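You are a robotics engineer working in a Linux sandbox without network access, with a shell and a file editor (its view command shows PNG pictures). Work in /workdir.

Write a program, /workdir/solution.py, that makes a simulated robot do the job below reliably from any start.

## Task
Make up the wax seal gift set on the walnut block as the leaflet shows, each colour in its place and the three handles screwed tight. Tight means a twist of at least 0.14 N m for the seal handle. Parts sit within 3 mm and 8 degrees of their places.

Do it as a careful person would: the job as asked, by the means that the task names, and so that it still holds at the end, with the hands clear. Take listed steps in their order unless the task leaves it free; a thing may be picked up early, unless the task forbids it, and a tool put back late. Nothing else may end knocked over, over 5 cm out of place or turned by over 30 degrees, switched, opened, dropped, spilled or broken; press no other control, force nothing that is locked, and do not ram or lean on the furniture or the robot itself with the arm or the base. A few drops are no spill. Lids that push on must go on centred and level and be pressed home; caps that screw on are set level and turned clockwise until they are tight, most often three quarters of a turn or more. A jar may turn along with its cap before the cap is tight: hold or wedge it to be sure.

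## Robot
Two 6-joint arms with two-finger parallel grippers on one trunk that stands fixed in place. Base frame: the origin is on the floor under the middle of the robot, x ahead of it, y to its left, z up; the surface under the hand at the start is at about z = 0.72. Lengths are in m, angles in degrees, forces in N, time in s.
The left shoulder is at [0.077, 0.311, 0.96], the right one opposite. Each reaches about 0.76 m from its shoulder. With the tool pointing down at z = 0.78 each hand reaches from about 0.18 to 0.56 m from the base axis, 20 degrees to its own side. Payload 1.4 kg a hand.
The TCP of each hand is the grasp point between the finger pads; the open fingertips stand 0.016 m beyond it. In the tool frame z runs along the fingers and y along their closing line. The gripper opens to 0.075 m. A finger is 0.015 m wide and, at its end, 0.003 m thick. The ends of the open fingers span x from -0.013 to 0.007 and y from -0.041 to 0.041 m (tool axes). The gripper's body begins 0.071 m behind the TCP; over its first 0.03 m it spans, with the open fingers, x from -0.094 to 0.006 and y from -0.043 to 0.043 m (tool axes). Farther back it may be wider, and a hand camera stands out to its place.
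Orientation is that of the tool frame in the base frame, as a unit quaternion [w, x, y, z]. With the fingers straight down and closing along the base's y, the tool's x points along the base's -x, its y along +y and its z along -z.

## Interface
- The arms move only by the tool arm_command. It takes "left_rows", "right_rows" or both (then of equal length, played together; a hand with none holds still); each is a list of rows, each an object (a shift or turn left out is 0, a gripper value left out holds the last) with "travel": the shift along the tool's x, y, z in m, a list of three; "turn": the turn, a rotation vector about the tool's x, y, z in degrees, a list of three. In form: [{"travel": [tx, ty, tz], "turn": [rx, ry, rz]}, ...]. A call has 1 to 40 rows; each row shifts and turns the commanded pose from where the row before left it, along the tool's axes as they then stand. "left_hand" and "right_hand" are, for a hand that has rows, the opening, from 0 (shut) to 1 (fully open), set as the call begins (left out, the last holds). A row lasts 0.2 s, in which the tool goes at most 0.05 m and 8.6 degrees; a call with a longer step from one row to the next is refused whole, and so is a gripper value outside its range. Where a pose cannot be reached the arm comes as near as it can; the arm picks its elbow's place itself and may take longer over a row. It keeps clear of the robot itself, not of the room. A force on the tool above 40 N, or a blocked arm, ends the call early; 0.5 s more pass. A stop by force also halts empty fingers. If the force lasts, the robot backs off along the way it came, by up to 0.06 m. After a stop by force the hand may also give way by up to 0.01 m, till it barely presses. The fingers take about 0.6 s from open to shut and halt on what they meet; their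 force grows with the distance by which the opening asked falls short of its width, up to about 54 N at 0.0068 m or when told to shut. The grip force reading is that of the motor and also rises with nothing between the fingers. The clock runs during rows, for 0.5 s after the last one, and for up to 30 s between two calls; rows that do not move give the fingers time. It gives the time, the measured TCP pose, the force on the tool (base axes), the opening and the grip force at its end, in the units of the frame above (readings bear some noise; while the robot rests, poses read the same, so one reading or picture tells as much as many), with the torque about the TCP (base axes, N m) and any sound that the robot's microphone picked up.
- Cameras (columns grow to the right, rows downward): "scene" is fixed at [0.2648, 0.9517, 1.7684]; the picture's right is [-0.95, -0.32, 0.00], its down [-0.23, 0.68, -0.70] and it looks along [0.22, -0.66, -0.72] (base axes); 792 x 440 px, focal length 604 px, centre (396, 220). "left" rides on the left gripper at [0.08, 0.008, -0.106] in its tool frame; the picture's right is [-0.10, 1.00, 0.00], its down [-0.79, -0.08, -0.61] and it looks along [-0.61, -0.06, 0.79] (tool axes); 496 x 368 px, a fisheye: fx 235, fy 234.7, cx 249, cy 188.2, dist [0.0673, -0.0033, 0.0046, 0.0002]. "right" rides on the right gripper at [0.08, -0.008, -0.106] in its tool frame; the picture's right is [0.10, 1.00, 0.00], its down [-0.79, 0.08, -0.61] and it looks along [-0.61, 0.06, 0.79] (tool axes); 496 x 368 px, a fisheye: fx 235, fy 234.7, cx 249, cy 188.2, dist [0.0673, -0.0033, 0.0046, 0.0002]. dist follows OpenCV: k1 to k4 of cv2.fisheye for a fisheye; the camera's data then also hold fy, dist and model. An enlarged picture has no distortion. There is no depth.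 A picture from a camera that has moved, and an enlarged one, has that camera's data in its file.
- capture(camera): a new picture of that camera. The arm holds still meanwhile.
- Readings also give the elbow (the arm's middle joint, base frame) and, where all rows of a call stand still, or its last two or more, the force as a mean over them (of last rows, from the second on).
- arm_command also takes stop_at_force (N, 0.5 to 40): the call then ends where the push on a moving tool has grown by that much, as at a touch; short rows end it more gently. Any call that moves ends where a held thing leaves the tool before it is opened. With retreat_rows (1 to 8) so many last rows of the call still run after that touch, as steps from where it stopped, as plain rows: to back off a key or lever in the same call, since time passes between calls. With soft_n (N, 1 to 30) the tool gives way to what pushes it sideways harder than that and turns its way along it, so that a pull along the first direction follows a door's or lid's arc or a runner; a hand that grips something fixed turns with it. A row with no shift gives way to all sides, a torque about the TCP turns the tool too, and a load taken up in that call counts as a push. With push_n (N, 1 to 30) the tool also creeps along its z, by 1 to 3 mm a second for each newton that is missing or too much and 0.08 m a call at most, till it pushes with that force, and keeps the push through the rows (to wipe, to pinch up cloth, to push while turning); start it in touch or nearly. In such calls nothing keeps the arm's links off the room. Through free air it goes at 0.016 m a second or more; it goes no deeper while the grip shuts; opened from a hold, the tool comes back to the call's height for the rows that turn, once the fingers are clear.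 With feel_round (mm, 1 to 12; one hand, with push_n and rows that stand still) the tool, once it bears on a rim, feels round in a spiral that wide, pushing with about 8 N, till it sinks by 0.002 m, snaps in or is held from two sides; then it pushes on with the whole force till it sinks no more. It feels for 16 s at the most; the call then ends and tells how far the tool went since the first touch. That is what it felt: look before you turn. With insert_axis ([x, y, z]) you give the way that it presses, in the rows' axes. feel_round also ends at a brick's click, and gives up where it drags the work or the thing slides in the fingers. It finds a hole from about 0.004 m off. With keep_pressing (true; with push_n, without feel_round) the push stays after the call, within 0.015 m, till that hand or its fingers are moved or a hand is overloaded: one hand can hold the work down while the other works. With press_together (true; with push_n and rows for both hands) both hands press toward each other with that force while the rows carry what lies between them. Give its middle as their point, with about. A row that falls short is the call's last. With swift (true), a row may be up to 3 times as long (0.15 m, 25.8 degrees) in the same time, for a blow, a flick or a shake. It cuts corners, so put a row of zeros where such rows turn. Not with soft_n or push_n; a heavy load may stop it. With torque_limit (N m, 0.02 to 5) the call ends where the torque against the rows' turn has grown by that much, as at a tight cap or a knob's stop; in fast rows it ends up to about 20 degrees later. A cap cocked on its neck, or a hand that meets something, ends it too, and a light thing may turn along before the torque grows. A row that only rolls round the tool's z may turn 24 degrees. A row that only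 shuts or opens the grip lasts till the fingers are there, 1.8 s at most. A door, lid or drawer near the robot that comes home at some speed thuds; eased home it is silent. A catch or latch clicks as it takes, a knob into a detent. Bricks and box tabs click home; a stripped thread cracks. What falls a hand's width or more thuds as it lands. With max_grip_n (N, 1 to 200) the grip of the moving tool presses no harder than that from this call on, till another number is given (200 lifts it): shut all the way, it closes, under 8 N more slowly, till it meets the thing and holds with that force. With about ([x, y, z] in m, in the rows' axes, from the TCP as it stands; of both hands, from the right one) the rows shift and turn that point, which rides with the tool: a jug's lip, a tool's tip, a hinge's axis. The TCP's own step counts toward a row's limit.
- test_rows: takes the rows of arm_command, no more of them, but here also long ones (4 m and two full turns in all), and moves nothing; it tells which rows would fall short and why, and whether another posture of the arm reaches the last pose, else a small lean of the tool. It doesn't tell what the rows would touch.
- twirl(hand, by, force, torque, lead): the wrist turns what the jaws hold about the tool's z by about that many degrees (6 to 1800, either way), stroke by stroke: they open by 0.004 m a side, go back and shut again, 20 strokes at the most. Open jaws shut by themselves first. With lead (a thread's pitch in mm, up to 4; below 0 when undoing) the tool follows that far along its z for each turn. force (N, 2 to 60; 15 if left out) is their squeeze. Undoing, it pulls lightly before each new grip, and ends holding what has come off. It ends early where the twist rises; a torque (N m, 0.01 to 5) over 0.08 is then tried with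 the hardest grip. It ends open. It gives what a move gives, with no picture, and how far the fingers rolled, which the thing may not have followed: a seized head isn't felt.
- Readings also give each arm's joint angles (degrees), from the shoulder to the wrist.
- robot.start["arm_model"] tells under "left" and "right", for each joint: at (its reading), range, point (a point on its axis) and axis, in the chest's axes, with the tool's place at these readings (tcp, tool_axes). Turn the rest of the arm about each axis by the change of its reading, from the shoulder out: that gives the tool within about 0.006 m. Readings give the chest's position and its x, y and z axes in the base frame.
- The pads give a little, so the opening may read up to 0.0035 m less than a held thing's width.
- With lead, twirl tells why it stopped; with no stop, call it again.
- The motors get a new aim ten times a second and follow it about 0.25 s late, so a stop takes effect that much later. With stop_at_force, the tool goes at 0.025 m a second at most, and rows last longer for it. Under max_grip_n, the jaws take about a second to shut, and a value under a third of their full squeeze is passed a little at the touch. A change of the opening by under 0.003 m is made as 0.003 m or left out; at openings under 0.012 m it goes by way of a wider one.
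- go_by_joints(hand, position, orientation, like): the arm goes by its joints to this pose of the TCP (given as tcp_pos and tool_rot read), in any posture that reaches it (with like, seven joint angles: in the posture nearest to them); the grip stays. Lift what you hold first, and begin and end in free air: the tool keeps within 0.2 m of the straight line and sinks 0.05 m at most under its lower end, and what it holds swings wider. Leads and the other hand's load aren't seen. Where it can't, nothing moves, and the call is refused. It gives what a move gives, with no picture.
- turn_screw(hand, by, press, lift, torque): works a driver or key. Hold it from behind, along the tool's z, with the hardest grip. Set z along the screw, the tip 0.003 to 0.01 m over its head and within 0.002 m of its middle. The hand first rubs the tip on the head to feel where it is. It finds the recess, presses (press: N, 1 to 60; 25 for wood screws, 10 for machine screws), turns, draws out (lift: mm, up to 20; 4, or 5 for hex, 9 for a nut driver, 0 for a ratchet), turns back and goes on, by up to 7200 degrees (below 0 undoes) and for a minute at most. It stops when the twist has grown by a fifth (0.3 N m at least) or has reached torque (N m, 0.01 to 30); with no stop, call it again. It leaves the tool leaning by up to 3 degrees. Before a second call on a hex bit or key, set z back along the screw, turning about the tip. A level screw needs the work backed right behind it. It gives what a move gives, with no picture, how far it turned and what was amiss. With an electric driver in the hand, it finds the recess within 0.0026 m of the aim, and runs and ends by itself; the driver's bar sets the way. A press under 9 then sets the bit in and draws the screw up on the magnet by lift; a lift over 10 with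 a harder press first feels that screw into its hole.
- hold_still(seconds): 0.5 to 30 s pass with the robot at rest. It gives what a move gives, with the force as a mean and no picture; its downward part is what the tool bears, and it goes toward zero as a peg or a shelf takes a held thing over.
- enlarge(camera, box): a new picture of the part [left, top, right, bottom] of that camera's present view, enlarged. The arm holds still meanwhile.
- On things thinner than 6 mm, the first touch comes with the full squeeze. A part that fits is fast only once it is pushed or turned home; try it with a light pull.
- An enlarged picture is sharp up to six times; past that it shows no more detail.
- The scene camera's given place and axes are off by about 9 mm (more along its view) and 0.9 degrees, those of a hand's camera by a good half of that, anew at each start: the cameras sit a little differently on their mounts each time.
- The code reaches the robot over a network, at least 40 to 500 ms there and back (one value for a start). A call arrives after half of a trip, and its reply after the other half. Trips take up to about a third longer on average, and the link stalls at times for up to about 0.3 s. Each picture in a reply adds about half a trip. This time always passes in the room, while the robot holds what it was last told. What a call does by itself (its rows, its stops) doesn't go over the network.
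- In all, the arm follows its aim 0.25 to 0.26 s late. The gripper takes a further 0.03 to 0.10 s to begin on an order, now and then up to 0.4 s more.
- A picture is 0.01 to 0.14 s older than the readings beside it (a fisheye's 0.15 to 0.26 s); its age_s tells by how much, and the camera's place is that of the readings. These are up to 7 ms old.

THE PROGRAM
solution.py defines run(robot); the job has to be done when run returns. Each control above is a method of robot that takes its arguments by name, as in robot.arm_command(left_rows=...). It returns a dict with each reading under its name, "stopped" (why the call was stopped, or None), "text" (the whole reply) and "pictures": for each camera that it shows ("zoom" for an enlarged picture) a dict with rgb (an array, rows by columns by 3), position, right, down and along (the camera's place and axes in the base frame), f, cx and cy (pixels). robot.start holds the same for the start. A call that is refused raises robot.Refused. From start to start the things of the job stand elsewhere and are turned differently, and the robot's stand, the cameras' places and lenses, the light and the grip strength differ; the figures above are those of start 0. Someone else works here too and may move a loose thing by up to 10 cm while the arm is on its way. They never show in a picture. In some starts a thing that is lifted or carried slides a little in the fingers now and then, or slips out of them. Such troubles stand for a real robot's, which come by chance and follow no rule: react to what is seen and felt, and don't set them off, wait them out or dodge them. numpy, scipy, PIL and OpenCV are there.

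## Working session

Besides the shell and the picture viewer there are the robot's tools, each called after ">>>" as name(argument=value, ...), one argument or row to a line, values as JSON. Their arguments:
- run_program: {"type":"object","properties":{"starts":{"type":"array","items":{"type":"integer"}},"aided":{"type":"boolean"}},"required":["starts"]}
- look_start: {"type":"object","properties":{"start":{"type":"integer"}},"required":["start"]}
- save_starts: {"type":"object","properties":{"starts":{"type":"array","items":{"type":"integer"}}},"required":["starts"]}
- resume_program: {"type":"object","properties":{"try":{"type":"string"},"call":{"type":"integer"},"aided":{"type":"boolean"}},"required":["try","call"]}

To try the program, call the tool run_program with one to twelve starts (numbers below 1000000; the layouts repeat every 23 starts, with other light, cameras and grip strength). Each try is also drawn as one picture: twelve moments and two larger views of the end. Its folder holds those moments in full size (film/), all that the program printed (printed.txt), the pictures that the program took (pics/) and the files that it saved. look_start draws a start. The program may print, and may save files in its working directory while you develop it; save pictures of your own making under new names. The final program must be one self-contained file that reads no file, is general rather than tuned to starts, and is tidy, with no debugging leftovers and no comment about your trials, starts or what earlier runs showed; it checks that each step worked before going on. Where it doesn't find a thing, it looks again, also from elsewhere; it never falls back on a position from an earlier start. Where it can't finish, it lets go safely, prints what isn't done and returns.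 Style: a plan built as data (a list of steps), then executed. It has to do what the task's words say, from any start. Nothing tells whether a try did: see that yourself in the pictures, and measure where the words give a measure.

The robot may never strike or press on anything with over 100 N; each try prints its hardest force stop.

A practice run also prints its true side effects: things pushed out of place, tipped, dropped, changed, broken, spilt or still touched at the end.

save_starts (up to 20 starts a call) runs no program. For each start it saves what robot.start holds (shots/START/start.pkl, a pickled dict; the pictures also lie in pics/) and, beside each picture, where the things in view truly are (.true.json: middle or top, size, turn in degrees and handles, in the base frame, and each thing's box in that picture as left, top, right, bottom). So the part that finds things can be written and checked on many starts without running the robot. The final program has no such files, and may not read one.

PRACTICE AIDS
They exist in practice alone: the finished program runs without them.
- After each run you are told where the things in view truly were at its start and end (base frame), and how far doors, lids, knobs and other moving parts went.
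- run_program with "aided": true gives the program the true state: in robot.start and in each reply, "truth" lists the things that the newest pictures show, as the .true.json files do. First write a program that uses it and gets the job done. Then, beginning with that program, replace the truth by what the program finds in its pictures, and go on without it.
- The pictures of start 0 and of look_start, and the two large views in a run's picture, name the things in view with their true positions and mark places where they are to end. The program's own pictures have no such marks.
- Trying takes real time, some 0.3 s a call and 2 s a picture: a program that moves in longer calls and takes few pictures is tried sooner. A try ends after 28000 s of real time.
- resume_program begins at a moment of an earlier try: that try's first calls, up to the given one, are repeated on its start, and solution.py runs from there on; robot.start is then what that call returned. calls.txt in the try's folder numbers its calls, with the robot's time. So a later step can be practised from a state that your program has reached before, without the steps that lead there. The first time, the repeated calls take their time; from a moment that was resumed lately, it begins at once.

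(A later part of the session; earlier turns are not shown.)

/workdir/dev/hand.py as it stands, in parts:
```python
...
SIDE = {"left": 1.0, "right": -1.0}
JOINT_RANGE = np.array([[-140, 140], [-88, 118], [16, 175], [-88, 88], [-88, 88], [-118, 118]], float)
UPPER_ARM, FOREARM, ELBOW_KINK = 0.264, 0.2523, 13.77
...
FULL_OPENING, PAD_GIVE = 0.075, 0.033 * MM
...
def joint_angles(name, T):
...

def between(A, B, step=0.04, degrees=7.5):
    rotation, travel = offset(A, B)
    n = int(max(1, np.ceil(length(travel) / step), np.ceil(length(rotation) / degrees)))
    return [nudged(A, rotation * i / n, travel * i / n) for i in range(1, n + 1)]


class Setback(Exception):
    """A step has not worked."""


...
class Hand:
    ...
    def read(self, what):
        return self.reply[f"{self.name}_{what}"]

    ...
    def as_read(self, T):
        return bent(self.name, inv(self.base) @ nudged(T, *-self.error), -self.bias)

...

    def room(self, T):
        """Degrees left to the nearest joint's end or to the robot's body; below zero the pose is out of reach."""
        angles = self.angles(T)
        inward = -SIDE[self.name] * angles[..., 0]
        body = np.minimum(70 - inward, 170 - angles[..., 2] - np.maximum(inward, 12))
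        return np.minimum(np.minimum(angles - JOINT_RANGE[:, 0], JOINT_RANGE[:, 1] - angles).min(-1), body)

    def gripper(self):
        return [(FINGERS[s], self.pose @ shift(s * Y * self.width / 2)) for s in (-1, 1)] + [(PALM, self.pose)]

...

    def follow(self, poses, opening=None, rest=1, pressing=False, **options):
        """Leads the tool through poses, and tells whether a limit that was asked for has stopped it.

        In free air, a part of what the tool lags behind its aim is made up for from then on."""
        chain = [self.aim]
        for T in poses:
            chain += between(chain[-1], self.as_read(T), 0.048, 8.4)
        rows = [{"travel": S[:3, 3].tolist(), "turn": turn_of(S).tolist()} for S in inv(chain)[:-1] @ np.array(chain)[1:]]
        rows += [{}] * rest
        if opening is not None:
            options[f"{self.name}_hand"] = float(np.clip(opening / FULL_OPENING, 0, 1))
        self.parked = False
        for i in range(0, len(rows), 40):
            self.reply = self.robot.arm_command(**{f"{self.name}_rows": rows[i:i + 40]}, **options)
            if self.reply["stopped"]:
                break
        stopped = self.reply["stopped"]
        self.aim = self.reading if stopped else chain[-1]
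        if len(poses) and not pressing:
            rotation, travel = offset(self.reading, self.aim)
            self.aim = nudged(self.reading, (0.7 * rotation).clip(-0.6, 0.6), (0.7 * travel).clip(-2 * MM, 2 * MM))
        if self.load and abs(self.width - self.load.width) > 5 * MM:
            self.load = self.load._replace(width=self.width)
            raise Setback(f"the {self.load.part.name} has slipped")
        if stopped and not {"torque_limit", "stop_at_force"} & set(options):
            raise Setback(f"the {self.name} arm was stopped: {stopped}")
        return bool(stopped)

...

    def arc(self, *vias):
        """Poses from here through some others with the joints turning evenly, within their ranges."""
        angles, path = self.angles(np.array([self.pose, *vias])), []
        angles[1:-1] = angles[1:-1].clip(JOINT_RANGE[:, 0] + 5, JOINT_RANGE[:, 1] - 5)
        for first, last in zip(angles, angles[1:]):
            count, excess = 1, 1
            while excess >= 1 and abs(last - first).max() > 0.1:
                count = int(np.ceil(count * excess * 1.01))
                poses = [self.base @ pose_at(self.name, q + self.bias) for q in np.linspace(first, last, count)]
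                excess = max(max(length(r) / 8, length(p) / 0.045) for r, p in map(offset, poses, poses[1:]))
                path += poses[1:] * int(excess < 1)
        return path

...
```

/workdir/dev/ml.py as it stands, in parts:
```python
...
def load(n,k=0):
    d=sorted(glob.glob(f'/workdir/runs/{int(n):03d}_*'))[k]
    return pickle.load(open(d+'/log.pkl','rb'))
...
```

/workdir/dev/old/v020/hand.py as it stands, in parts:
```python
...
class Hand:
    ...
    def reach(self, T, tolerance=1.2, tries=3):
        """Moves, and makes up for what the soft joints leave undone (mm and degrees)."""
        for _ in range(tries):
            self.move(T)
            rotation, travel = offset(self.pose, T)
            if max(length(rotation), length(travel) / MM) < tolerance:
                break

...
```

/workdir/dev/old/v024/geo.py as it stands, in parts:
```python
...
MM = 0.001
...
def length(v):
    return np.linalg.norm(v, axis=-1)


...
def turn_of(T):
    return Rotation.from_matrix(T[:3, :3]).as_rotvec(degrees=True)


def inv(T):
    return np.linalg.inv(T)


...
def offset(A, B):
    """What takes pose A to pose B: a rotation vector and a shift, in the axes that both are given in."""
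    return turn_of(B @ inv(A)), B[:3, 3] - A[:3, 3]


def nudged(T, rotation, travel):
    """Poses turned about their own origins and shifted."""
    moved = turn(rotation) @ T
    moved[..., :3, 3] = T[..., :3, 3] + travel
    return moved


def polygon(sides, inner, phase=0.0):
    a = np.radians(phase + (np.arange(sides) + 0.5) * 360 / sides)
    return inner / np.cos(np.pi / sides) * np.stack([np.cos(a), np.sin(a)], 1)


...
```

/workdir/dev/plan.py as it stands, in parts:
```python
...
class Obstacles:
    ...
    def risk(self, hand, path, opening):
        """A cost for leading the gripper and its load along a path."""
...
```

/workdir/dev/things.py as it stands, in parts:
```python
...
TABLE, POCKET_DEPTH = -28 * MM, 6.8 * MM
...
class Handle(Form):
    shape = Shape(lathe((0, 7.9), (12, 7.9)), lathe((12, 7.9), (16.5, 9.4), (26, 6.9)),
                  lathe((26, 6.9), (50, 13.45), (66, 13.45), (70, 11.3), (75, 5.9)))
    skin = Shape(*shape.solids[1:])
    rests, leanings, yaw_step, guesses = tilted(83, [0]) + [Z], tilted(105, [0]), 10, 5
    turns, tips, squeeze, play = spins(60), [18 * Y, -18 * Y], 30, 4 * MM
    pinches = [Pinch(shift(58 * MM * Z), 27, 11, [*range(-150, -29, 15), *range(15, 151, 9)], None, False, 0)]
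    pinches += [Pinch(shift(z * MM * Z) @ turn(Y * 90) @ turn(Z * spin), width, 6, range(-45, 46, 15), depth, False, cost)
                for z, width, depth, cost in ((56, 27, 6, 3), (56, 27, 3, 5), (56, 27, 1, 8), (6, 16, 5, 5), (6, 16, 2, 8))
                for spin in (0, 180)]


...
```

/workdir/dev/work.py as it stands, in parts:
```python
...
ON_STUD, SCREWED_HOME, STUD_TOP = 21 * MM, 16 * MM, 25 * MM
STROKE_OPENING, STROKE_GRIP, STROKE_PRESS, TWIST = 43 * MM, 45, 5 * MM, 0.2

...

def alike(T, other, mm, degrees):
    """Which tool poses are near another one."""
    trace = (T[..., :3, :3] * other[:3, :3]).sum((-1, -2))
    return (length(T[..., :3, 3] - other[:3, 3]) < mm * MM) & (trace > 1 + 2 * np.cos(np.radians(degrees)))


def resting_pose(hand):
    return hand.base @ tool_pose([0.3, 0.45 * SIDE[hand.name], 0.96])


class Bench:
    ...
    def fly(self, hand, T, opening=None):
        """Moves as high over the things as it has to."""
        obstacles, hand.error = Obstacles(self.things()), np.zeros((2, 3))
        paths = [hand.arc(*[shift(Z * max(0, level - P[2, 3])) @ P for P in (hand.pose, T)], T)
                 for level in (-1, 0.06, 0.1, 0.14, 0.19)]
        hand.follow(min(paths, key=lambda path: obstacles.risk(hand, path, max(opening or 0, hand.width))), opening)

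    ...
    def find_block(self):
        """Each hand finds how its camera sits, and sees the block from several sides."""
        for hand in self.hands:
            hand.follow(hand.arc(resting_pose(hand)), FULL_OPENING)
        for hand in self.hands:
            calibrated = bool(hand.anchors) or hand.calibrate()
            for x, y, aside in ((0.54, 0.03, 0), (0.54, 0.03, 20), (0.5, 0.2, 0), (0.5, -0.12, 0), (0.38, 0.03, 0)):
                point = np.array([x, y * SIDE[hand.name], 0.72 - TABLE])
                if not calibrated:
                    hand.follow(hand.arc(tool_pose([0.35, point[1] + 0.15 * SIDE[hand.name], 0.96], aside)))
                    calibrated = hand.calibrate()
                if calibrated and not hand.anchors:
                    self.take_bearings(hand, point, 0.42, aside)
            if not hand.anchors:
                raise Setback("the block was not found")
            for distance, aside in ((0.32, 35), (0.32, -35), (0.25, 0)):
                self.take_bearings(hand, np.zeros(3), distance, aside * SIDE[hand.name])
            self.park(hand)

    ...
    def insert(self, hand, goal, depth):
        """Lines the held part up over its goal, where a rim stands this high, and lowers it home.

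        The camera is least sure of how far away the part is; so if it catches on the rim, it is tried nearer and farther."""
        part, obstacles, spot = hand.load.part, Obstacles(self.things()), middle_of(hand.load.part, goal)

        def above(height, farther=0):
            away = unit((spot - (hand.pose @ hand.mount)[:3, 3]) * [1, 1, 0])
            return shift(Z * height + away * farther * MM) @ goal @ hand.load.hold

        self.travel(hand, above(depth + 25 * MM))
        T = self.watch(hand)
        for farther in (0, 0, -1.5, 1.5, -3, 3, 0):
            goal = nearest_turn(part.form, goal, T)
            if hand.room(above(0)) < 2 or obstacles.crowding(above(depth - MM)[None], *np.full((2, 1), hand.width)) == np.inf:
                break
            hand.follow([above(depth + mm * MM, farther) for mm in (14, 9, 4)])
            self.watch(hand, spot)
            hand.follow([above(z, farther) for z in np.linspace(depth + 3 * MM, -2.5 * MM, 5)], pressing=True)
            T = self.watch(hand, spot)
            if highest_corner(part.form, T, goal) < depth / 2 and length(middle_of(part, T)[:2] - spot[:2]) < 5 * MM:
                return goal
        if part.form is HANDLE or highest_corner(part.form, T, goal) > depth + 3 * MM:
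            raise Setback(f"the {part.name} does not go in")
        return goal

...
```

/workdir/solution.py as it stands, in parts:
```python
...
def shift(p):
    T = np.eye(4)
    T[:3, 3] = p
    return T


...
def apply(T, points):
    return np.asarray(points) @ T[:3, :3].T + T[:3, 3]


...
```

```bash
cd /workdir/dev; cat job.py tr.py build.py sm.sh lib.py
```

```text
# ---------------------------------------------------------------- the job

Step = namedtuple("Step", "aim action arguments", defaults=[()])

STICKS = {"red stick": "slot 1", "green stick": "slot 2", "blue stick": "slot 3", "purple stick": "slot 4"}
LIGHT = {"tea light": "round pocket"}
DIES = {f"{shape} die": f"{shape} pocket" for shape in ("square", "hexagonal", "triangular")}
SEALS = {"teal handle": "square die", "pink handle": "hexagonal die", "yellow handle": "triangular die"}

PLAN = [
    Step("the block found", Bench.find_block),
    Step("the table looked over", Bench.survey),
    *[Step(f"the {name} in {slot}", Bench.lay, (name, slot)) for name, slot in STICKS.items()],
    Step("the sticks checked", Bench.check, (*STICKS,)),
    *[Step(f"the {name} in the {pocket}", Bench.lay, (name, pocket)) for name, pocket in {**LIGHT, **DIES}.items()],
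    Step("the tea light and the dies checked", Bench.check, (*LIGHT, *DIES)),
    *[Step(f"the {name} tight on the {die}", Bench.screw_on, (name, die)) for name, die in SEALS.items()],
    Step("the whole set checked", Bench.check, (*PARTS,)),
]
TRIES = 6


def attempt(bench, step, troubles):
    try:
        step.action(bench, *step.arguments)
        return True
    except troubles as trouble:
        print(f"Setback on the way to {step.aim}: {trouble}")
        with suppress(*troubles):
            bench.recover()
        return False


def run(robot):
    """Always does the first step that is still open; a part that comes loose opens its steps again."""
    bench, troubles = Bench(robot), (Setback, robot.Refused)
    done, tries = set(), dict.fromkeys(PLAN, TRIES)
    while step := next((s for s in (PLAN if PLAN[0] in done else PLAN[:1]) if s not in done and tries[s]), None):
        tries[step] -= 1
        worked = attempt(bench, step, troubles)
        done = {s for s in done if bench.upset.isdisjoint(s.arguments)} | ({step} if worked else set())
        bench.upset.clear()
    for hand in bench.hands:
        with suppress(*troubles):
            if hand.anchors:
                bench.park(hand)
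    for step in PLAN:
        if step not in done:
            print(f"Not done: {step.aim}")


# ---- development tracing
import pickle, time, base64, traceback
np.set_printoptions(precision=1, suppress=True, linewidth=250)
_T = dict(calls=0, t=0, truth=None, views=[], marks=[], f=open("trace.txt", "w", buffering=1), t0=time.process_time())
def note(*a): print("%3d %4.0f" % (_T["calls"], _T["t"]), *a, file=_T["f"])
def _p(T): return "%s r%s" % (T[:3, 3] * 1000, turn_of(T))
class Recorder:
    def __init__(s, robot):
        s.robot, s.start, s.Refused = robot, robot.start, robot.Refused
        if RESUME:
            s.start = s.hold_still(seconds=.5)
            s.start["pictures"] = {n: s.capture(camera=n)["pictures"][n] for n in SIDE}
    def __getattr__(s, k):
        def call(**a):
            r = getattr(s.robot, k)(**a); _T["calls"] += 1; _T["t"] = r.get("time_s", _T["t"])
            if "truth" in r: _T["truth"] = [t for t in r["truth"] if "size" in t]
            if k == "arm_command":
                h = "left" if "left_rows" in a else "right"; F = np.array(r[h + "_contact_force"])
                odd = [l for l in r["text"].split("\n") if ":" not in l[:26] or any(w in l.lower() for w in ("sound", "hear", "short", "reach"))]
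                odd = [l for l in odd if l.strip() and "joints allow" not in l]
                if r["stopped"] or odd or length(F) > 12: note("  !", h, "F", F, r["stopped"] or "", " | ".join(odd)[:260])
            return r
        return call
def _wrap(cls, name, after=None, before=None):
    f = getattr(cls, name)
    def g(self, *a, **k):
        b = before(self, *a, **k) if before else None
        r = f(self, *a, **k)
        if after: after(r, b, self, *a, **k)
        return r
    setattr(cls, name, g)
def _view(v, b, h, window):
    v.rec = dict(call=_T["calls"], hand=h.name, window=list(window), pose=v.pose, f=v.f, centre=v.centre, items=[], truth=_T["truth"], reading=h.reading, base=h.base, bias=h.bias, mount=h.mount, width=h.width, joints=h.read("joint angles"), error=h.error, load=h.load and (h.load.part.name, h.load.hold))
    _T["views"].append(v.rec)
_wrap(Hand, "enlarge", _view)
_wrap(Hand, "calibrate", lambda r, b, h: note("calibrate", h.name, r, _p(inv(b) @ h.mount)), lambda h: h.mount)
_localise, _fit = localise, fit
def fit(*a, **k):
    r = _fit(*a, **k); _T["q"] = max(_T.get("q", 0), r[1]); return r
def localise(view, tool, point, placed, blockers):
    _T["q"] = 0; T, shown = _localise(view, tool, point, placed, blockers); r, p = offset(tool, T)
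    if _T["q"]: note("   loc q%.2f shown%.2f" % (_T["q"], shown), r, p * 1000)
    view.rec["loc"], view.rec["shown"], view.rec["blockers"], view.rec["point"] = _T["q"], shown, len(blockers), point
    view.rec["placed"] = dict(_T["bench"].placed)
    if shown: view.rec["pose"] = T @ view.rec["mount"]
    return T, shown
_wrap(Bench, "__init__", lambda r, b, s, robot: _T.update(bench=s))
def _learnt(r, b, h, tool, anchor):
    if len(h.anchors) > b[0]: note("   anchor", h.name, len(h.anchors), "innov", b[1][0], b[1][1] * 1000, "bias", h.bias, "base", inv(h.base)[:3, 3] * 1000)
_wrap(Hand, "correct", _learnt, lambda h, tool, anchor: (len(h.anchors), offset(h.reckoned(), tool)))
_detect = detect
def detect(view, *a):
    S = _detect(view, *a); view.rec["items"] += [(s.part.name, s.pose, s.score) for s in S]
    note("   see", "; ".join("%s %.2f %s t%.0f" % (s.part.name[:9], s.score, (middle_of(s.part, s.pose) * 1000).round().astype(int), angle(s.pose[:3, 2], Z)) + (" " + _near(s.part, s.pose)) * bool(s.distance < .3 and s.score > .4) for s in S))
    return S
_refit, _astray = refit, astray
def refit(view, part, T, *a, **k):
    r = _refit(view, part, T, *a, **k)
    view.rec["items"].append((part.name, *r)); d = offset(T @ shift(part.form.shape.middle), r[0] @ shift(part.form.shape.middle))
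    note("   fit", part.name, "q%.2f" % r[1], "at", r[0][:3, 3] * 1000, "t%.1f" % angle(r[0][:3, 2], Z), "moved", d[0], d[1] * 1000, _near(part, r[0]))
    return r
def astray(*a):
    r = _T["astray"] = _astray(*a); return r
def _near(part, T):
    if not _T["truth"]: return ""
    B = [t for v in _T["views"] for t in v["truth"] or [] if "walnut" in t["name"]]
    if not B: return ""
    o = np.array(B[0]["centre"]) + [0, 0, .01]; c = middle_of(part, T)
    t = min([t for t in _T["truth"] if part.name.split()[-1] in t["name"]], key=lambda t: length(t["centre"] - o - c), default=None)
    return "" if t is None else "TRUE%s t%s" % (((t["centre"] - o - c) * 1000).round().astype(int), t["tilt"])
def _take(k, b, R, T, sur):
    G = T @ k.grip; note(" take", k.hand.name, "cost %.1f w%.0f open%.0f lean%.0f roll%.0f skew%.0f room%.0f" % (k.cost, k.width * 1000, k.opening * 1000, angle(G[:3, 2], -Z), angle(G[:3, 1], Z) - 90, length(offset(k.grip, k.hold)[0]), k.hand.room(G)))
_wrap(Route, "take", _take)
_wrap(Route, "put", lambda r, *a, **k: note(" put", r[1], r[0] is not None and _p(r[0])))
_wrap(Hand, "shut", lambda r, b, h, f: note("  shut w%.1f g%s" % (h.width * 1000, h.read("finger_force")), "F", h.read("contact_force")))
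_wrap(Bench, "sits", lambda r, b, s, v, h, n, *a: note(" sits", n, r, "%.1f" % (_T.get("astray", 0) * 1000)))
_wrap(Bench, "stroke", lambda r, b, s, n: note(" stroke", r[0].name, len(r[1]) * 6, "lean%.0f" % angle(r[1][0][:3, 2], -Z)))
_wrap(Bench, "examine", lambda r, b, s, h, *a: note("  gap %.1f" % (r * 1000), "err", h.error[1] * 1000, "F", h.read("contact_force"), "M", h.read("wrist_torque")))
_wrap(Hand, "follow", lambda r, b, h, poses, *a, **k: k.get("pressing") and note("  pressed", offset(poses[-1], h.pose)[1] * 1000, offset(poses[-1], h.pose)[0], "F", h.read("contact_force"), "M", h.read("wrist_torque"), "w%.1f" % (h.width * 1000)))
_wrap(Hand, "follow", lambda r, b, h, poses, *a, **k: h.load and len(poses) == 3 and not k and note("  lag", offset(poses[-1], h.pose)[1] * 1000))
_hc = highest_corner
def highest_corner(*a):
    r = _hc(*a); note("  corner %.1f" % (r * 1000)); return r
_wrap(Bench, "recover", None, lambda s: note("RECOVER"))
_init = Setback.__init__
def _said(s, *a):
    note("SETBACK", *a); _init(s, *a); _T["setbacks"] = _T.get("setbacks", 0) + 1
    if _T["setbacks"] > LIMIT: raise _Enough
class _Enough(BaseException): pass
Setback.__init__ = _said
def _state(b):
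    return dict(hands=[dict(mount=h.mount, base=h.base, error=h.error, bias=h.bias, doubt=h.doubt, aim=h.aim, anchors=list(h.anchors), parked=h.parked) for h in b.hands], sightings=[(s.part.name, s.pose, s.score, s.distance) for s in b.sightings], placed=dict(b.placed))
_attempt = attempt
def attempt(bench, step, *a, **k):
    i = PLAN.index(step)
    if RESUME:
        S = pickle.loads(base64.b64decode(RESUME))
        if i < S["step"] and not _T.get("resumed"): return True
        if i == S["step"] and not _T.get("resumed"):
            _T["resumed"] = True; _T["calls"] += S["call"]
            for h, d in zip(bench.hands, S["hands"]): h.__dict__.update(d)
            bench.sightings = [Sighting(PARTS[n], *r) for n, *r in S["sightings"]]; bench.placed = S["placed"]
    if STEPS and i not in STEPS: return True
    note("STEP", i, step.aim, "cpu %.0f" % (time.process_time() - _T["t0"])); _T["marks"].append(dict(_state(bench), step=i, call=_T["calls"]))
    return _attempt(bench, step, *a, **k)
_run = run
def run(robot):
    try: _run(Recorder(robot))
    except _Enough: print("dev limit on setbacks")
    except Exception: note("CRASH", traceback.format_exc()); raise
    finally:
        note("END cpu %.0f" % (time.process_time() - _T["t0"])); pickle.dump(dict(views=_T["views"], marks=_T["marks"]), open("log.pkl", "wb"))
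"""build.py [final | steps=0,1,5 | resume=RUN,START,STEP]"""
import sys,glob,pickle,base64
A=dict(a.split('=') if '=' in a else (a,1) for a in sys.argv[1:])
s=''.join(open(f'/workdir/dev/{f}.py').read() for f in 'geo vis things hand see plan work job'.split())
if 'final' not in A:
    R=''
    if 'resume' in A:
        run,start,step=map(int,A['resume'].split(',')); d=glob.glob(f'/workdir/runs/{run:03d}_start{start}')[0]
        m=[m for m in pickle.load(open(d+'/log.pkl','rb'))['marks'] if m['step']==step][0]; R=base64.b64encode(pickle.dumps(m)).decode(); print(d.split('/')[-1],'call',m['call'])
    s+='\nLIMIT=%s'%A.get('limit',4)+'\nRESUME=%r\nSTEPS=%r\n'%(R,[int(x) for x in A['steps'].split(',')] if 'steps' in A else None)+open('/workdir/dev/tr.py').read()
open('/workdir/solution.py','w').write(s); compile(s,'s','exec')
#!/bin/bash
# one line per start: steps, | = goal put, S = set down, c = insertion try, X = setback, t = stroke
for d in /workdir/runs/$(printf %03d $1)_start*; do echo -n "${d##*start}> "; awk '/STEP/{if(n!="")printf "%s:%s ", n, c; n=$4; c=""} /put True/{c=c"|"} /put False/{c=c"S"} /corner/{c=c"c"} /SETBACK/{c=c"X"} / stroke /{c=c"T"} /shut w2[4-7].* g[3-9][0-9]\.|shut w2[4-7].* g[4-9]/{k++} /END/{e=$0} END{printf "%s:%s [%s]\n", n, c, e}' $d/trace.txt | sed -E 's/\b[0-9]+: //g'; done
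import os
for _f in ('geo','vis','things','hand','see','plan','work','job','dbg'): exec(open('/workdir/dev/'+_f+'.py').read())
from ml import *
np.set_printoptions(precision=2,suppress=True,linewidth=200)
def LV(l): return View(l['pic'],l['pose'])
def loadrun(name): return pickle.load(open(glob.glob(f'/workdir/runs/{name}*/log.pkl')[0],'rb'))
```

```bash
cd /workdir/dev; python3 - <<'E'
import re
s=open('hand.py').read()
old=s[s.index('def between(A, B'):s.index('class Setback')]
new='''def blend(A, B, part):
    rotation, travel = offset(A, B)
    return nudged(A, rotation * part, travel * part)


def between(A, B, step=0.04, degrees=7.5):
    rotation, travel = offset(A, B)
    count = int(max(1, np.ceil(length(travel) / step), np.ceil(length(rotation) / degrees)))
    return [blend(A, B, (i + 1) / count) for i in range(count)]


def paced(name, chain, pace):
    """The rows, call by call, that go along a chain of poses with a gentle start and end, no joint turning faster than the pace."""
    turns = abs(np.diff(joint_angles(name, np.array(chain)), axis=0)).max(1).clip(0, 30)
    clock, ramp = np.r_[0, np.cumsum(np.maximum(1, turns / pace))], int(min(turns.max(), pace) / 2.5)
    calls = int(np.ceil(clock[-1] / (40 - ramp)))
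    ticks = np.arange(int(np.ceil(clock[-1] / calls)) + ramp) + 1
    progress = np.r_[0, np.cumsum(np.tile(np.minimum(ticks, ticks[::-1]).clip(0, ramp + 1), calls))]
    places = np.interp(progress / progress[-1] * clock[-1], clock, range(len(chain)))
    poses = np.array([blend(chain[int(at)], chain[int(np.ceil(at))], at % 1) for at in places])
    rows = [{"travel": S[:3, 3].tolist(), "turn": turn_of(S).tolist()} for S in inv(poses[:-1]) @ poses[1:]]
    return [rows[i:i + len(ticks)] for i in range(0, len(rows), len(ticks))]


'''
s=s.replace(old,new)
old=s[s.index('    def follow(self'):s.index('    def arc(self')]
new='''    def command(self, rows, opening=None, **options):
        if opening is not None:
            options[f"{self.name}_hand"] = float(np.clip(opening / FULL_OPENING, 0, 1))
        self.parked, self.reply = False, self.robot.arm_command(**{f"{self.name}_rows": rows}, **options)
        if self.reply["stopped"]:
            self.aim = self.reading
        if self.load and abs(self.width - self.load.width) > 5 * MM:
            self.load = self.load._replace(width=self.width)
            raise Setback(f"the {self.load.part.name} has slipped")
        if self.reply["stopped"] and "stop_at_force" not in options:
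            raise Setback(f"the {self.name} arm was stopped: {self.reply['stopped']}")

    def settle(self):
        for _ in range(5):
            before = self.reading
            self.command([{}])
            if alike(self.reading, before, 0.4, 0.25):
                return

    def follow(self, poses, pace=10, pressing=False, **options):
        """Leads the tool through poses. In free air, a part of what it then lags behind its aim is made up for."""
        chain = [self.aim]
        for T in poses or [self.pose]:
            chain += between(chain[-1], self.as_read(T), 0.047, 8.2)
        calls, self.aim = paced(self.name, chain, pace), chain[-1]
        for rows in calls:
            self.command(rows, **options)
            if self.reply["stopped"]:
                break
        self.settle()
        if not pressing:
            rotation, travel = offset(self.reading, self.aim)
            self.aim = nudged(self.reading, (0.7 * rotation).clip(-0.6, 0.6), (0.7 * travel).clip(-2 * MM, 2 * MM))

    def move(self, T, step=0.02, **options):
        self.follow(between(self.pose, T, step), **options)

    def shut(self, force):
        self.command([{}] * 3, 0, max_grip_n=force)

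    def open(self, opening):
        self.load = None
        self.command([{}] * 3, opening)

'''
s=s.replace(old,new)
old=s[s.index('    def room(self'):s.index('    def gripper(self')]
new='''    def room(self, T):
        """Degrees left to the nearest joint's end or to the robot's body, or mm to the full reach; below zero it is out of reach."""
        angles = self.angles(T)
        inward, bend = -SIDE[self.name] * angles[..., 0], angles[..., 2] - ELBOW_KINK
        body = np.minimum(70 - inward, 170 - angles[..., 2] - np.maximum(inward, 12))
        joints = np.minimum(angles - JOINT_RANGE[:, 0], JOINT_RANGE[:, 1] - angles).min(-1)
        return np.min([joints, body, 0.0157 * bend * abs(bend) + 2], 0)

'''
s=s.replace(old,new)
open('hand.py','w').write(s)

w=open('work.py').read()
old=w[w.index('def alike(T'):w.index('def resting_pose')]
w=w.replace(old,'')
w=w.replace("obstacles.risk(hand, path, max(opening or 0, hand.width))), opening)","obstacles.risk(hand, path, max(opening or 0, hand.width))), opening=opening)")
w=w.replace("hand.follow(hand.arc(resting_pose(hand)), FULL_OPENING)","hand.follow(hand.arc(resting_pose(hand)), opening=FULL_OPENING)")
open('work.py','w').write(w)
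g=open('geo.py').read()
g=g.replace('def polygon(sides',old.replace('Which tool poses','Which poses')+'def polygon(sides')
open('geo.py','w').write(g)
E
grep -n "follow(\|\.move(" work.py; ./sm.sh 24; cat c58.py
```

```text
54:        hand.follow(min(paths, key=lambda path: obstacles.risk(hand, path, max(opening or 0, hand.width))), opening=opening)
63:        hand.move(up if hand.room(up) > 5 else hand.pose @ shift(-HOVER * Z))
124:            hand.follow(hand.arc(T))
140:            hand.follow(hand.arc(resting_pose(hand)), opening=FULL_OPENING)
146:                    hand.follow(hand.arc(tool_pose([0.35, point[1] + 0.15 * SIDE[hand.name], 0.96], aside)))
266:        hand.move(hovering(grip, 24 * MM), opening=take.opening)
267:        hand.move(grip, 5 * MM, stop_at_force=10)
274:        hand.move(shift(0.015 * Z) @ hovering(hand.pose, HOVER - 0.015))
288:        hand.move(shift(Z * 0.02) @ T @ hand.load.hold)
289:        hand.move(shift(-Z * 1.5 * MM) @ T @ hand.load.hold, 4 * MM, stop_at_force=8, pressing=True)
321:            hand.follow([above(depth + mm * MM, farther) for mm in (14, 9, 4)])
323:            hand.follow([above(z, farther) for z in np.linspace(depth + 3 * MM, -2.5 * MM, 5)], pressing=True)
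354:                    hand.move(shift(Z * (TABLE - hand.pose[2, 3])) @ hand.pose, 5 * MM, stop_at_force=8, pressing=True)
363:        hand.move(shift(Z * 0.03) @ hand.pose)
405:            hand.follow(between(hand.pose, poses[last], 10 * MM) + list(poses[mark:last][::-1]))
414:            hand.follow(shift(-Z * STROKE_PRESS) @ poses[end - piece + 1:end + 1], pressing=True)
443:            hand.follow(poses[end::-1])
0> 2:|c 3:|c 4:S|c 5:|c 7:|c 8:|c 9:X 9:|c 10:|c 12:|ccTXX 12:TXX 12:X [252  576 END cpu 137]
1> 2:|c 3:|c 4:|c 5:|c 7:|c 8:|c 9:|ccc 10:|c 12:|cccT 13:|cT 14:|cccccccXS 14:|ccT [570 1264 END cpu 182]
10> 2:|c 3:|c 4:|c 5:|cc 7:|c 8:|c 9:|c 10:|c 12:S|X 12:|cT 13:X 13:X 13:X 13:X 13:X [356  917 END cpu 306]
2> 2:|c 3:|c 4:X 4:SSSS|c 5:|c 7:|c 8:|c 9:|c 10:|c 12:S|cTX 12:X 8:X 8:X 8:X [693 1690 END cpu 471]
3> 2:|c 3:|c 4:SS|c 5:|c 7:|cc 8:|c 9:|ccc 10:S|c 12:S|cTX 12:TX 12:TX 12:TX 12:X 8:SSSSSX [484 1352 END cpu 329]
4> 2:SSSSSX 2:SSSSSX 2:|c 3:|c 4:|c 5:|ccc 7:S|c 8:|c 9:|c 10:|c 12:S|cT 13:S|cT 14:|cT [747 1867 END cpu 329]
6> 2:|cc 3:|c 4:|c 5:|ccc 7:|c 8:|c 9:|ccc 10:X 10:S|c 12:XX 12:S|cTX 12:TX 12:TX [336  814 END cpu 261]
9> 2:|c 3:|c 4:S|cc 5:|c 7:|c 8:|c 9:|c 10:|c 12:S|cT 13:X 13:S|cTX 13:TX 13:TX 13:TX 13:X [413 1014 END cpu 266]
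from lib import *
import json
np.set_printoptions(precision=0,suppress=True,linewidth=200)
for s in range(12):
    for f in glob.glob(f'/workdir/shots/{s}/pics/*scene*.true.json'):
        J=json.load(open(f)); J=J if isinstance(J,list) else J.get('things',J)
        out=[]
        for t in J:
            if any(k in t['name'] for k in ('seal handle','seal die','wax stick','tea light')):
                c=np.array(t['centre']); R=min(length(c[:2]-hub(h)[:2]) for h in SIDE); D=min(length(c-[.077,.311*k,.96]) for k in (1,-1))
                if R>.61: out.append('%s %s R%.0f D%.0f'%(t['name'][-10:],c[:2]*1000,R*1000,D*1000))
        print(s,' | '.join(out))
```

```bash
cd /workdir; awk '/STEP 12/,0' runs/024_start10/trace.txt | grep -v "loc q" | cut -c1-220 | head -70
```

```text
192  389 STEP 12 the teal handle tight on the square die cpu 112
195  399    see teal hand 0.63 [  60 -444  -17] t82 TRUE[13 10  1] t83
195  399  take right cost 5.7 w27 open49 lean32 roll2 skew0 room56
197  421    see teal hand 0.51 [  62 -444  -18] t84 TRUE[11 10  2] t83
197  421  take right cost 6.5 w27 open39 lean36 roll1 skew0 room60
200  446   shut w25.8 g29.2 F [1.6, 0.2, 1.3]
201  447   lag [-0.6 -0.  -3.9]
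202  447    fit teal handle q0.65 at [  31.6 -465.    17.1] t85.0 moved [-1.3  1.6 -0.8] [-0.   0.  -2.4] TRUE[ 9 11  4] t84
202  447  put False [-148.6 -407.4  -19.7] r[ 73.  -55.   75.5]
204  454    fit teal handle q0.64 at [-149.1 -407.1   22.4] t83.6 moved [-1.5  6.9 -0.8] [ 0.1 -0.3 -0.1] TRUE[10  0 -1] t84
206  458   pressed [-0.6  0.2  0.6] [-0.   0.2 -0.2] F [-1.5, 0.4, 1.4] M [-0.01, 0.01, 0.01] w25.8
210  466    see teal hand 0.78 [-144 -447  -17] t86 TRUE[13  4  1] t83
210  466  take right cost 1.0 w27 open49 lean35 roll-0 skew0 room30
212  472    see teal hand 0.64 [-146 -448  -17] t88 TRUE[15  5  1] t83
212  472  take right cost 0.2 w27 open49 lean37 roll0 skew0 room29
215  479   shut w25.8 g29.0 F [-1.5, 0.4, -0.3]
216  480   lag [ 1.9 -1.  -2.7]
217  480    fit teal handle q0.88 at [-149.9 -411.    18.7] t86.3 moved [-1.9  2.1  0.3] [ 0.   0.2 -3.2] TRUE[15  4  5] t83
217  480  put True [ 36.  -40.   14.2] r[  -0.   -0. -114.]
218  483   ! right F [ 2.  -1.  -0.5] stopped in row 6 (right hand): the held thing left the tool; the commanded pose is now the measured one stopped in row 6 (right hand): the held thing left the tool; the commanded pos
218  483 SETBACK the teal handle has slipped
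218  483 RECOVER
220  485   ! right F [-3.3  0.6 -1.2]  right hand out of reach, approached as far as the arm can: row 3 (row 3: joint 4 at its end (1 is at the shoulder); short by 0.009 m and 0.0 degrees)
220  485 STEP 12 the teal handle tight on the square die cpu 154
222  490    see teal hand 0.52 [-162 -326  -17] t84 TRUE[12  5  1] t83
222  490  take right cost 1.3 w27 open49 lean33 roll0 skew0 room45
224  496    see teal hand 0.71 [-159 -324  -17] t86 TRUE[9 3 1] t83
224  496  take right cost -0.2 w27 open49 lean35 roll-5 skew0 room42
227  503   shut w26.1 g30.4 F [0.7, 0.1, 0.2]
228  504   lag [ 0.1  0.8 -2.3]
229  504    fit teal handle q0.88 at [-167.2 -284.9   17.9] t85.5 moved [ 0.5 -6.6  0.8] [ 0.1  0.9 -3. ] TRUE[8 1 4] t83
229  504  put True [ 36.  -40.   14.2] r[  -0.   -0. -114.]
232  515    anchor right 8 innov [-0.   0.5  0.2] [-3.   0.2  1.5] bias [ 0.2  2.2 -1.7 -2.6  0.3  0.4] base [525.9 134.  738.9]
232  515    fit teal handle q0.79 at [ 29.4 -41.2  47.4] t2.1 moved [-1.4  0.4  0.8] [-0.1 -0.2  0.4] TRUE[ 1 -1 -1] t2
233  517   lag [-0.7 -0.6  1.1]
234  517    anchor right 9 innov [-0.2  0.3  0.4] [-2.8  1.5  1.6] bias [ 0.4  2.1 -1.3 -2.8  0.2  0.6] base [524.5 135.3 738.5]
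234  517    fit teal handle q0.81 at [ 35.1 -38.2  23.3] t1.3 moved [ 1.4 -0.5 -1.1] [ 0.1  0.2 -0.3] TRUE[ 0 -1  0] t4
235  519   pressed [-0.4  0.4  2.5] [ 0.2  0.2 -0.2] F [-0.4, -0.2, 3.0] M [-0.09, 0.11, -0.01] w26.1
236  519    fit teal handle q0.80 at [ 35.8 -40.7  14.8] t0.6 moved [-0.7  0.3  0.2] [-0.1 -0.1 -0. ] TRUE[ 1 -1  0] t2
236  519   corner 0.7
238  522  stroke left 150 lean25
241  535    fit square die q0.74 at [ 35.7 -39.9  -7. ] t0.9 moved [-0.8  0.4 -0.5] [-0.2  0.3 -0.2] TRUE[ 1  1 -1] t0
241  535    fit teal handle q0.69 at [ 35.7 -40.5  12.1] t1.2 moved [ 2.  -0.5  1.2] [-0.5 -2.2 -1.9] TRUE[1 2 2] t0
241  535   gap 3.1 err [-3.5  1.2 -4. ] F [5.0, -1.0, -0.1] M [0.0, 0.05, 0.01]
243  537    fit square die q0.52 at [ 35.8 -39.6  -5.8] t1.7 moved [-1.4  1.  -0.3] [-0.   0.7  1. ] TRUE[ 1  0 -2] t0
243  537    fit teal handle q0.77 at [ 36.  -39.5  14.1] t2.3 moved [ 3.5 -1.9 -0.4] [-1.4 -2.6  0.8] TRUE[2 2 0] t0
243  537   gap 3.8 err [-3.   3.2 -0.8] F [1.8, -0.3, 1.1] M [-0.02, 0.02, 0.01]
245  542    fit square die q0.74 at [ 36.  -39.8  -6.3] t1.3 moved [-0.4 -1.3 -0.1] [-0.3  0.3  0.5] TRUE[ 1  0 -1] t0
245  542    fit teal handle q0.75 at [ 35.9 -39.9  13.5] t1.2 moved [1.3 1.9 0.7] [ 1.6 -1.1  0. ] TRUE[1 0 1] t0
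245  542   gap 3.8 err [-1.3  2.3 -2.6] F [2.8, -0.2, 0.2] M [-0.01, 0.03, -0.02]
247  546    fit square die q0.74 at [ 35.8 -40.   -5.7] t1.4 moved [ 0.3 -1.3 -0.4] [-0.5 -0.1  1.1] TRUE[ 2  0 -2] t0
247  546    fit teal handle q0.74 at [ 35.6 -39.9  14.3] t1.6 moved [-1.8  1.9 -0. ] [1.5 1.4 0.2] TRUE[ 1 -1  0] t0
247  546   gap 4.0 err [-2.3  3.2 -1.5] F [-4.6, 3.0, -0.2] M [0.01, -0.01, -0.01]
248  548   shut w25.2 g41.8 F [5.8, -2.6, 2.6]
249  554   pressed [-0.2  0.5  4.9] [-0.   0.2  0.6] F [-4.3, 2.2, 5.2] M [0.03, 0.01, 0.01] w25.2
251  555    fit square die q0.72 at [ 35.9 -39.4  -5.5] t1.2 moved [-1.1  0.5 -0.8] [-0.   0.8  1.3] TRUE[ 1 -1 -2] t0
251  555    fit teal handle q0.72 at [ 36.  -39.3  14. ] t2.4 moved [ 3.4 -1.4 -1.2] [-1.  -2.5 -0.5] TRUE[2 1 0] t0
251  555   gap 3.5 err [-2.9  3.3 -0.3] F [-1.8, -0.3, 1.4] M [-0.01, 0.04, 0.0]
253  564   shut w25.2 g42.2 F [3.2, -2.9, 4.4]
254  569   pressed [-0.7 -0.3  4.4] [-0.3  0.4  0.7] F [-5.7, 2.1, 5.3] M [0.01, -0.01, 0.05] w25.2
256  571    fit square die q0.71 at [ 35.9 -39.4  -5.5] t1.3 moved [-1.2  0.4 -1. ] [-0.   0.8  1.3] TRUE[ 1 -1 -2] t0
256  571    fit teal handle q0.72 at [ 36.  -39.2  13.6] t2.6 moved [ 3.6 -1.4 -0.6] [-1.  -2.6 -0.5] TRUE[2 1 0] t0
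256  571   gap 3.0 err [-3.   3.4 -0.3] F [-0.7, 0.9, 1.7] M [-0.04, 0.04, 0.02]
258  579   shut w25.5 g41.6 F [3.9, -1.7, 2.0]
259  585   pressed [-0.2  1.2  2.6] [0.2 0.  0.6] F [-5.1, 1.5, 3.5] M [0.05, -0.02, 0.05] w25.5
261  586    fit square die q0.71 at [ 35.6 -39.5  -5.7] t1.2 moved [-1.1  0.3 -1.4] [-0.3  0.8  1.1] TRUE[ 1 -1 -2] t0
261  586    fit teal handle q0.74 at [ 35.7 -39.3  12.7] t2.4 moved [ 3.4 -1.2 -0.4] [-0.8 -2.5 -0.7] TRUE[2 1 0] t0
261  586   gap 2.4 err [-2.9  2.8 -0.8] F [-4.8, 1.8, -0.5] M [0.01, 0.02, 0.0]
263  594   shut w25.5 g41.6 F [-5.7, 3.3, -0.6]
264  600   pressed [-1.1  0.6  4.2] [-0.   0.2  0.6] F [-7.4, 1.7, 4.5] M [0.11, 0.01, 0.05] w25.5
```

```bash
cd /workdir/dev; python3 - <<'E'
w=open('work.py').read()
w=w.replace('''        hand.move(shift(-Z * 1.5 * MM) @ T @ hand.load.hold, 4 * MM, stop_at_force=8, pressing=True)
''','''        lowest = apply(T, part.form.shape.corners)[:, 2].min()
        hand.move(shift(Z * (TABLE - PRESS - lowest)) @ T @ hand.load.hold, 4 * MM, pressing=True)
''')
w=w.replace('''STROKE_OPENING, STROKE_GRIP, STROKE_PRESS, TWIST = 43 * MM, 45, 5 * MM, 0.2''','''PRESS = 5 * MM
STROKE_OPENING, STROKE_GRIP, STROKE_PACE, TWIST = 43 * MM, 45, 6, 0.2''')
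w=w.replace('''hand.follow(shift(-Z * STROKE_PRESS) @ poses[end - piece + 1:end + 1], pressing=True)''','''hand.follow(shift(-Z * PRESS) @ poses[end - piece + 1:end + 1], STROKE_PACE, pressing=True)''')
w=w.replace('''hand.follow(poses[end::-1])''','''hand.follow(poses[end::-1], STROKE_PACE)''')
w=w.replace('''list(poses[mark:last][::-1]))''','''list(poses[mark:last][::-1]), STROKE_PACE)''')
w=w.replace('''        for farther in (0, 0, -1.5, 1.5, -3, 3, 0):
''','''        for farther, radius in ((0, 0), (0, 3), (0, 4.5), (-2, 3), (2, 3), (0, 4.5)):
''')
w=w.replace('''            hand.follow([above(z, farther) for z in np.linspace(depth + 3 * MM, -2.5 * MM, 5)], pressing=True)
''','''            down = [above(z, farther) for z in np.linspace(depth + 3 * MM, depth - PRESS, 4)]
            hand.follow(down + [shift(p) @ down[-1] for p in spiral(radius)] + [above(-2.5 * MM, farther)], pressing=True)
''')
w=w.replace('''so if it catches on the rim, it is tried nearer and farther."""''','''if it catches on the rim, it feels round, also nearer and farther."""''')
w=w.replace('''def resting_pose(hand)''','''def spiral(radius):
    """Level shifts that wind outward to a radius in mm."""
    return [0.24 * MM * a * np.array([np.cos(a), np.sin(a), 0]) for a in np.sqrt(np.arange(0, (radius / 0.24) ** 2, 11))]


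def resting_pose(hand)''')
open('work.py','w').write(w)
h=open('hand.py').read()
h=h.replace("for T in poses or [self.pose]:","for T in poses if len(poses) else [self.pose]:")
open('hand.py','w').write(h)
t=open('things.py').read()
t=t.replace("[18 * Y, -18 * Y], 30, 4 * MM","[18 * Y, -18 * Y], 40, 4 * MM")
open('things.py','w').write(t)
E
cat c28.py; cat dbg.py ml.py | head -80; OMP_NUM_THREADS=1 python3 c58.py; awk '/STEP 13/,0' ../runs/024_start10/trace.txt | grep -v "loc q" | cut -c1-260 | head -50
```

```text
from c24 import *
class FakeHand(Hand):
    def __init__(s,name,B): s.name=name; s.base=inv(B); s.error=np.zeros((2,3)); s.bias=np.zeros(6)
GOALS={'red stick':'slot 1','green stick':'slot 2','blue stick':'slot 3','purple stick':'slot 4','tea light':'round pocket','triangular die':'triangular pocket','square die':'square pocket','hexagonal die':'hexagonal pocket','yellow handle':'triangular pocket','teal handle':'square pocket','pink handle':'hexagonal pocket'}
def layout(n):
    TR=data(n)[1]; best={}
    for f in ('close','survey'):
        for m,i,t,S in pickle.load(open('/tmp/det_%s.pkl'%f,'rb')):
            if m!=n: continue
            for name,T,s in S:
                c=middle_of(PARTS[name],T); key,tc,tilt=min(TR,key=lambda x:length(x[1]-c))
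                if key not in name or length(tc-c)>.02: continue
                mt=angle(T[:3,2],Z)
                if key=='stick':
                    if tilt==90 and abs(mt-90)>45: T=T@turn(X*90,STICK.shape.middle); mt=90
                    mt=min(mt,180-mt)
                s-=abs(mt-tilt)/50+length(tc-c)*10
                T=shift(-Z*GROUND.widened(-1).gap(apply(T,PARTS[name].form.shape.surface)).min().clip(-.003,.003))@T
                if s>best.get(name,(-9,))[0]: best[name]=(s,T)
    return {k:v[1] for k,v in best.items()}
def one(n):
    B=PB[n][1]; hands=[FakeHand(h,B) for h in SIDE]; W=layout(n); out='%d:'%n
    for name,pocket in GOALS.items():
        if name not in W: out+=' MISSING '+name; continue
        if len(sys.argv)>1 and sys.argv[1] not in name: W[name]=shift(np.r_[POCKETS[pocket][0],-6.8]*MM); continue
        part=PARTS[name]; goal=shift(np.r_[POCKETS[pocket][0],-6.8+21*('handle' in name)]*MM); T=W.pop(name); t=time.time()
        R=Route(part.form,goal,hands,Obstacles([(PARTS[k].form.shape,v) for k,v in W.items()])); s=''
        for _ in range(4):
            k=R.take(T,lambda h,T:0); G=T@k.grip
            s+='%s%.1f(w%d%s l%d r%d a%d d%.0f)'%(k.hand.name[0],k.cost if k.cost<99 else 99,k.width*1000,'' if np.allclose(k.grip,k.hold) else ' skew%d'%length(offset(k.grip,k.hold)[0]),angle(G[:3,2],-Z),k.hand.room(G),angle(G[:3,1],Z)-90,16-apply(inv(k.hold),56*MM*Z)[2]*1000)
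            if k.cost==np.inf: break
            T,final=R.put(k.hand,k.hold,k.width)
            if final or T is None: break
            T=min(R.stops[:,0],key=lambda P:length(middle_of(part,P)-middle_of(part,T))*1000+part.form.apart(P,T)); s+='>'
        if '>' in s or 'skew' in s or k.cost>3: out+='\n   %s %s %.0fs'%(name,s,time.time()-t)
        W[name]=goal
    return out
if __name__=='__main__':
    for o in Pool(2).map(one,range(12)): print(o)
def overlay(view,items,k=1,blockers=()):
    im=cv2.resize(view.rgb,None,fx=k,fy=k,interpolation=cv2.INTER_CUBIC) if k!=1 else view.rgb.copy()
    for shape,T,col in items:
        P,_,o=shape.edges(apply(inv(T),view.eye),max(0.6*MM,5*length(T[:3,3]-view.eye)/view.f)); P=apply(T,P)
        hid=view.hidden(P,blockers)
        for p,oo in zip(view.pixels(P[~hid]),o[~hid]):
            if abs(p).max()<3000:
                q=((p+.5)*k-.5).round().astype(int); im[max(q[1],0):max(q[1]+1+(k>1),0),max(q[0],0):max(q[0]+1+(k>1),0)]=col if oo else (255,255,255)
    return im
def pic_pose(p): return frame(np.array([p[k] for k in ("right","down","along")]).T,p["position"])
def read_pose(r, h):
    q = r[h + "_tool_rot"]
    return frame(Rotation.from_quat([q[1], q[2], q[3], q[0]]).as_matrix(), r[h + "_tcp_pos"])
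import sys,glob,pickle
from mont import mont
def load(n,k=0):
    d=sorted(glob.glob(f'/workdir/runs/{int(n):03d}_*'))[k]
    return pickle.load(open(d+'/log.pkl','rb'))
if __name__=='__main__':
    L=load(sys.argv[1])
    idx=[int(a) for a in sys.argv[2].split(',')]
    mont([L[i]['pic']['rgb'] for i in idx],cols=int(sys.argv[3]) if len(sys.argv)>3 else 3,w=int(sys.argv[4]) if len(sys.argv)>4 else None,out=sys.argv[5] if len(sys.argv)>5 else '/tmp/m.png')
0 r seal die [627. -70.] R612 D639
1 
2 eal handle [ 662. -190.] R612 D638
3 eal handle [660.  41.] R654 D681
4 
5 
6 
7 eal handle [ 645. -118.] R613 D640
8 l seal die [648. -39.] R643 D671
9 eal handle [737. -53.] R721 D744
10 eal handle [714. -33.] R706 D731
11  wax stick [644. 502.] R618 D639 | eal handle [ 730. -101.] R699 D723
322  724 STEP 13 the pink handle tight on the hexagonal die cpu 168
324  728    see pink hand 0.81 [ 205 -166  -16] t84 TRUE[-6  8  0] t84
324  728  take left cost 17.1 w27 open33 lean56 roll-53 skew0 room18
326  754    see pink hand 0.77 [ 203 -164  -15] t84 TRUE[-4  6 -1] t84
326  754  take left cost 15.2 w27 open33 lean55 roll-53 skew0 room21
328  773   ! left F [ 3.  -1.3 -0.6] stopped in row 6 (left hand): the force on the tool changed by as much as was asked; the commanded pose now lies on the row's line, as far along as the tool got stopped in row 6 (left hand): the force on the tool changed by
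329  775   ! left F [ 2.8 -1.6 -1.4] stopped in row 1 (left hand): the held thing left the tool; the commanded pose is now the measured one stopped in row 1 (left hand): the held thing left the tool; the commanded pose is now the measured one
329  775 SETBACK the left arm was stopped: stopped in row 1 (left hand): the held thing left the tool; the commanded pose is now the measured one
329  775 RECOVER
331  778 STEP 13 the pink handle tight on the hexagonal die cpu 204
333  785    see pink hand 0.86 [ 221 -177  -16] t84
333  785  take left cost inf w27 open49 lean66 roll0 skew0 room-150
333  785 SETBACK there is no way to grip the pink handle
333  785 RECOVER
335  803 STEP 13 the pink handle tight on the hexagonal die cpu 220
338  814    see pink hand 0.69 [ 210 -179  -16] t85 TRUE[ 4 10  0] t84
338  814  take right cost 20.7 w16 open28 lean50 roll36 skew0 room11
340  836    see pink hand 0.56 [ 206 -177  -17] t85 TRUE[8 8 1] t84
340  836  take right cost 18.4 w16 open28 lean49 roll36 skew0 room15
343  860   shut w0.0 g27.7 F [1.1, 0.2, 1.4]
343  860 SETBACK the fingers have missed the pink handle
343  860 RECOVER
345  863 STEP 13 the pink handle tight on the hexagonal die cpu 257
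347  866    see pink hand 0.66 [ 215 -177  -16] t85 TRUE[3 9 0] t84
347  866  take right cost 22.9 w16 open28 lean53 roll41 skew0 room21
349  889    see pink hand 0.54 [ 209 -177  -17] t85 TRUE[9 9 1] t84
349  889  take right cost 22.0 w16 open22 lean52 roll41 skew0 room25
352  910   shut w0.0 g46.3 F [-3.6, -1.1, 1.4]
352  910 SETBACK the fingers have missed the pink handle
352  910 RECOVER
354  913 STEP 13 the pink handle tight on the hexagonal die cpu 292
356  917    see pink hand 0.66 [ 257 -204  -16] t84
356  917  take left cost inf w27 open49 lean66 roll0 skew0 room-123
356  917 SETBACK there is no way to grip the pink handle
356  917 END cpu 306
```

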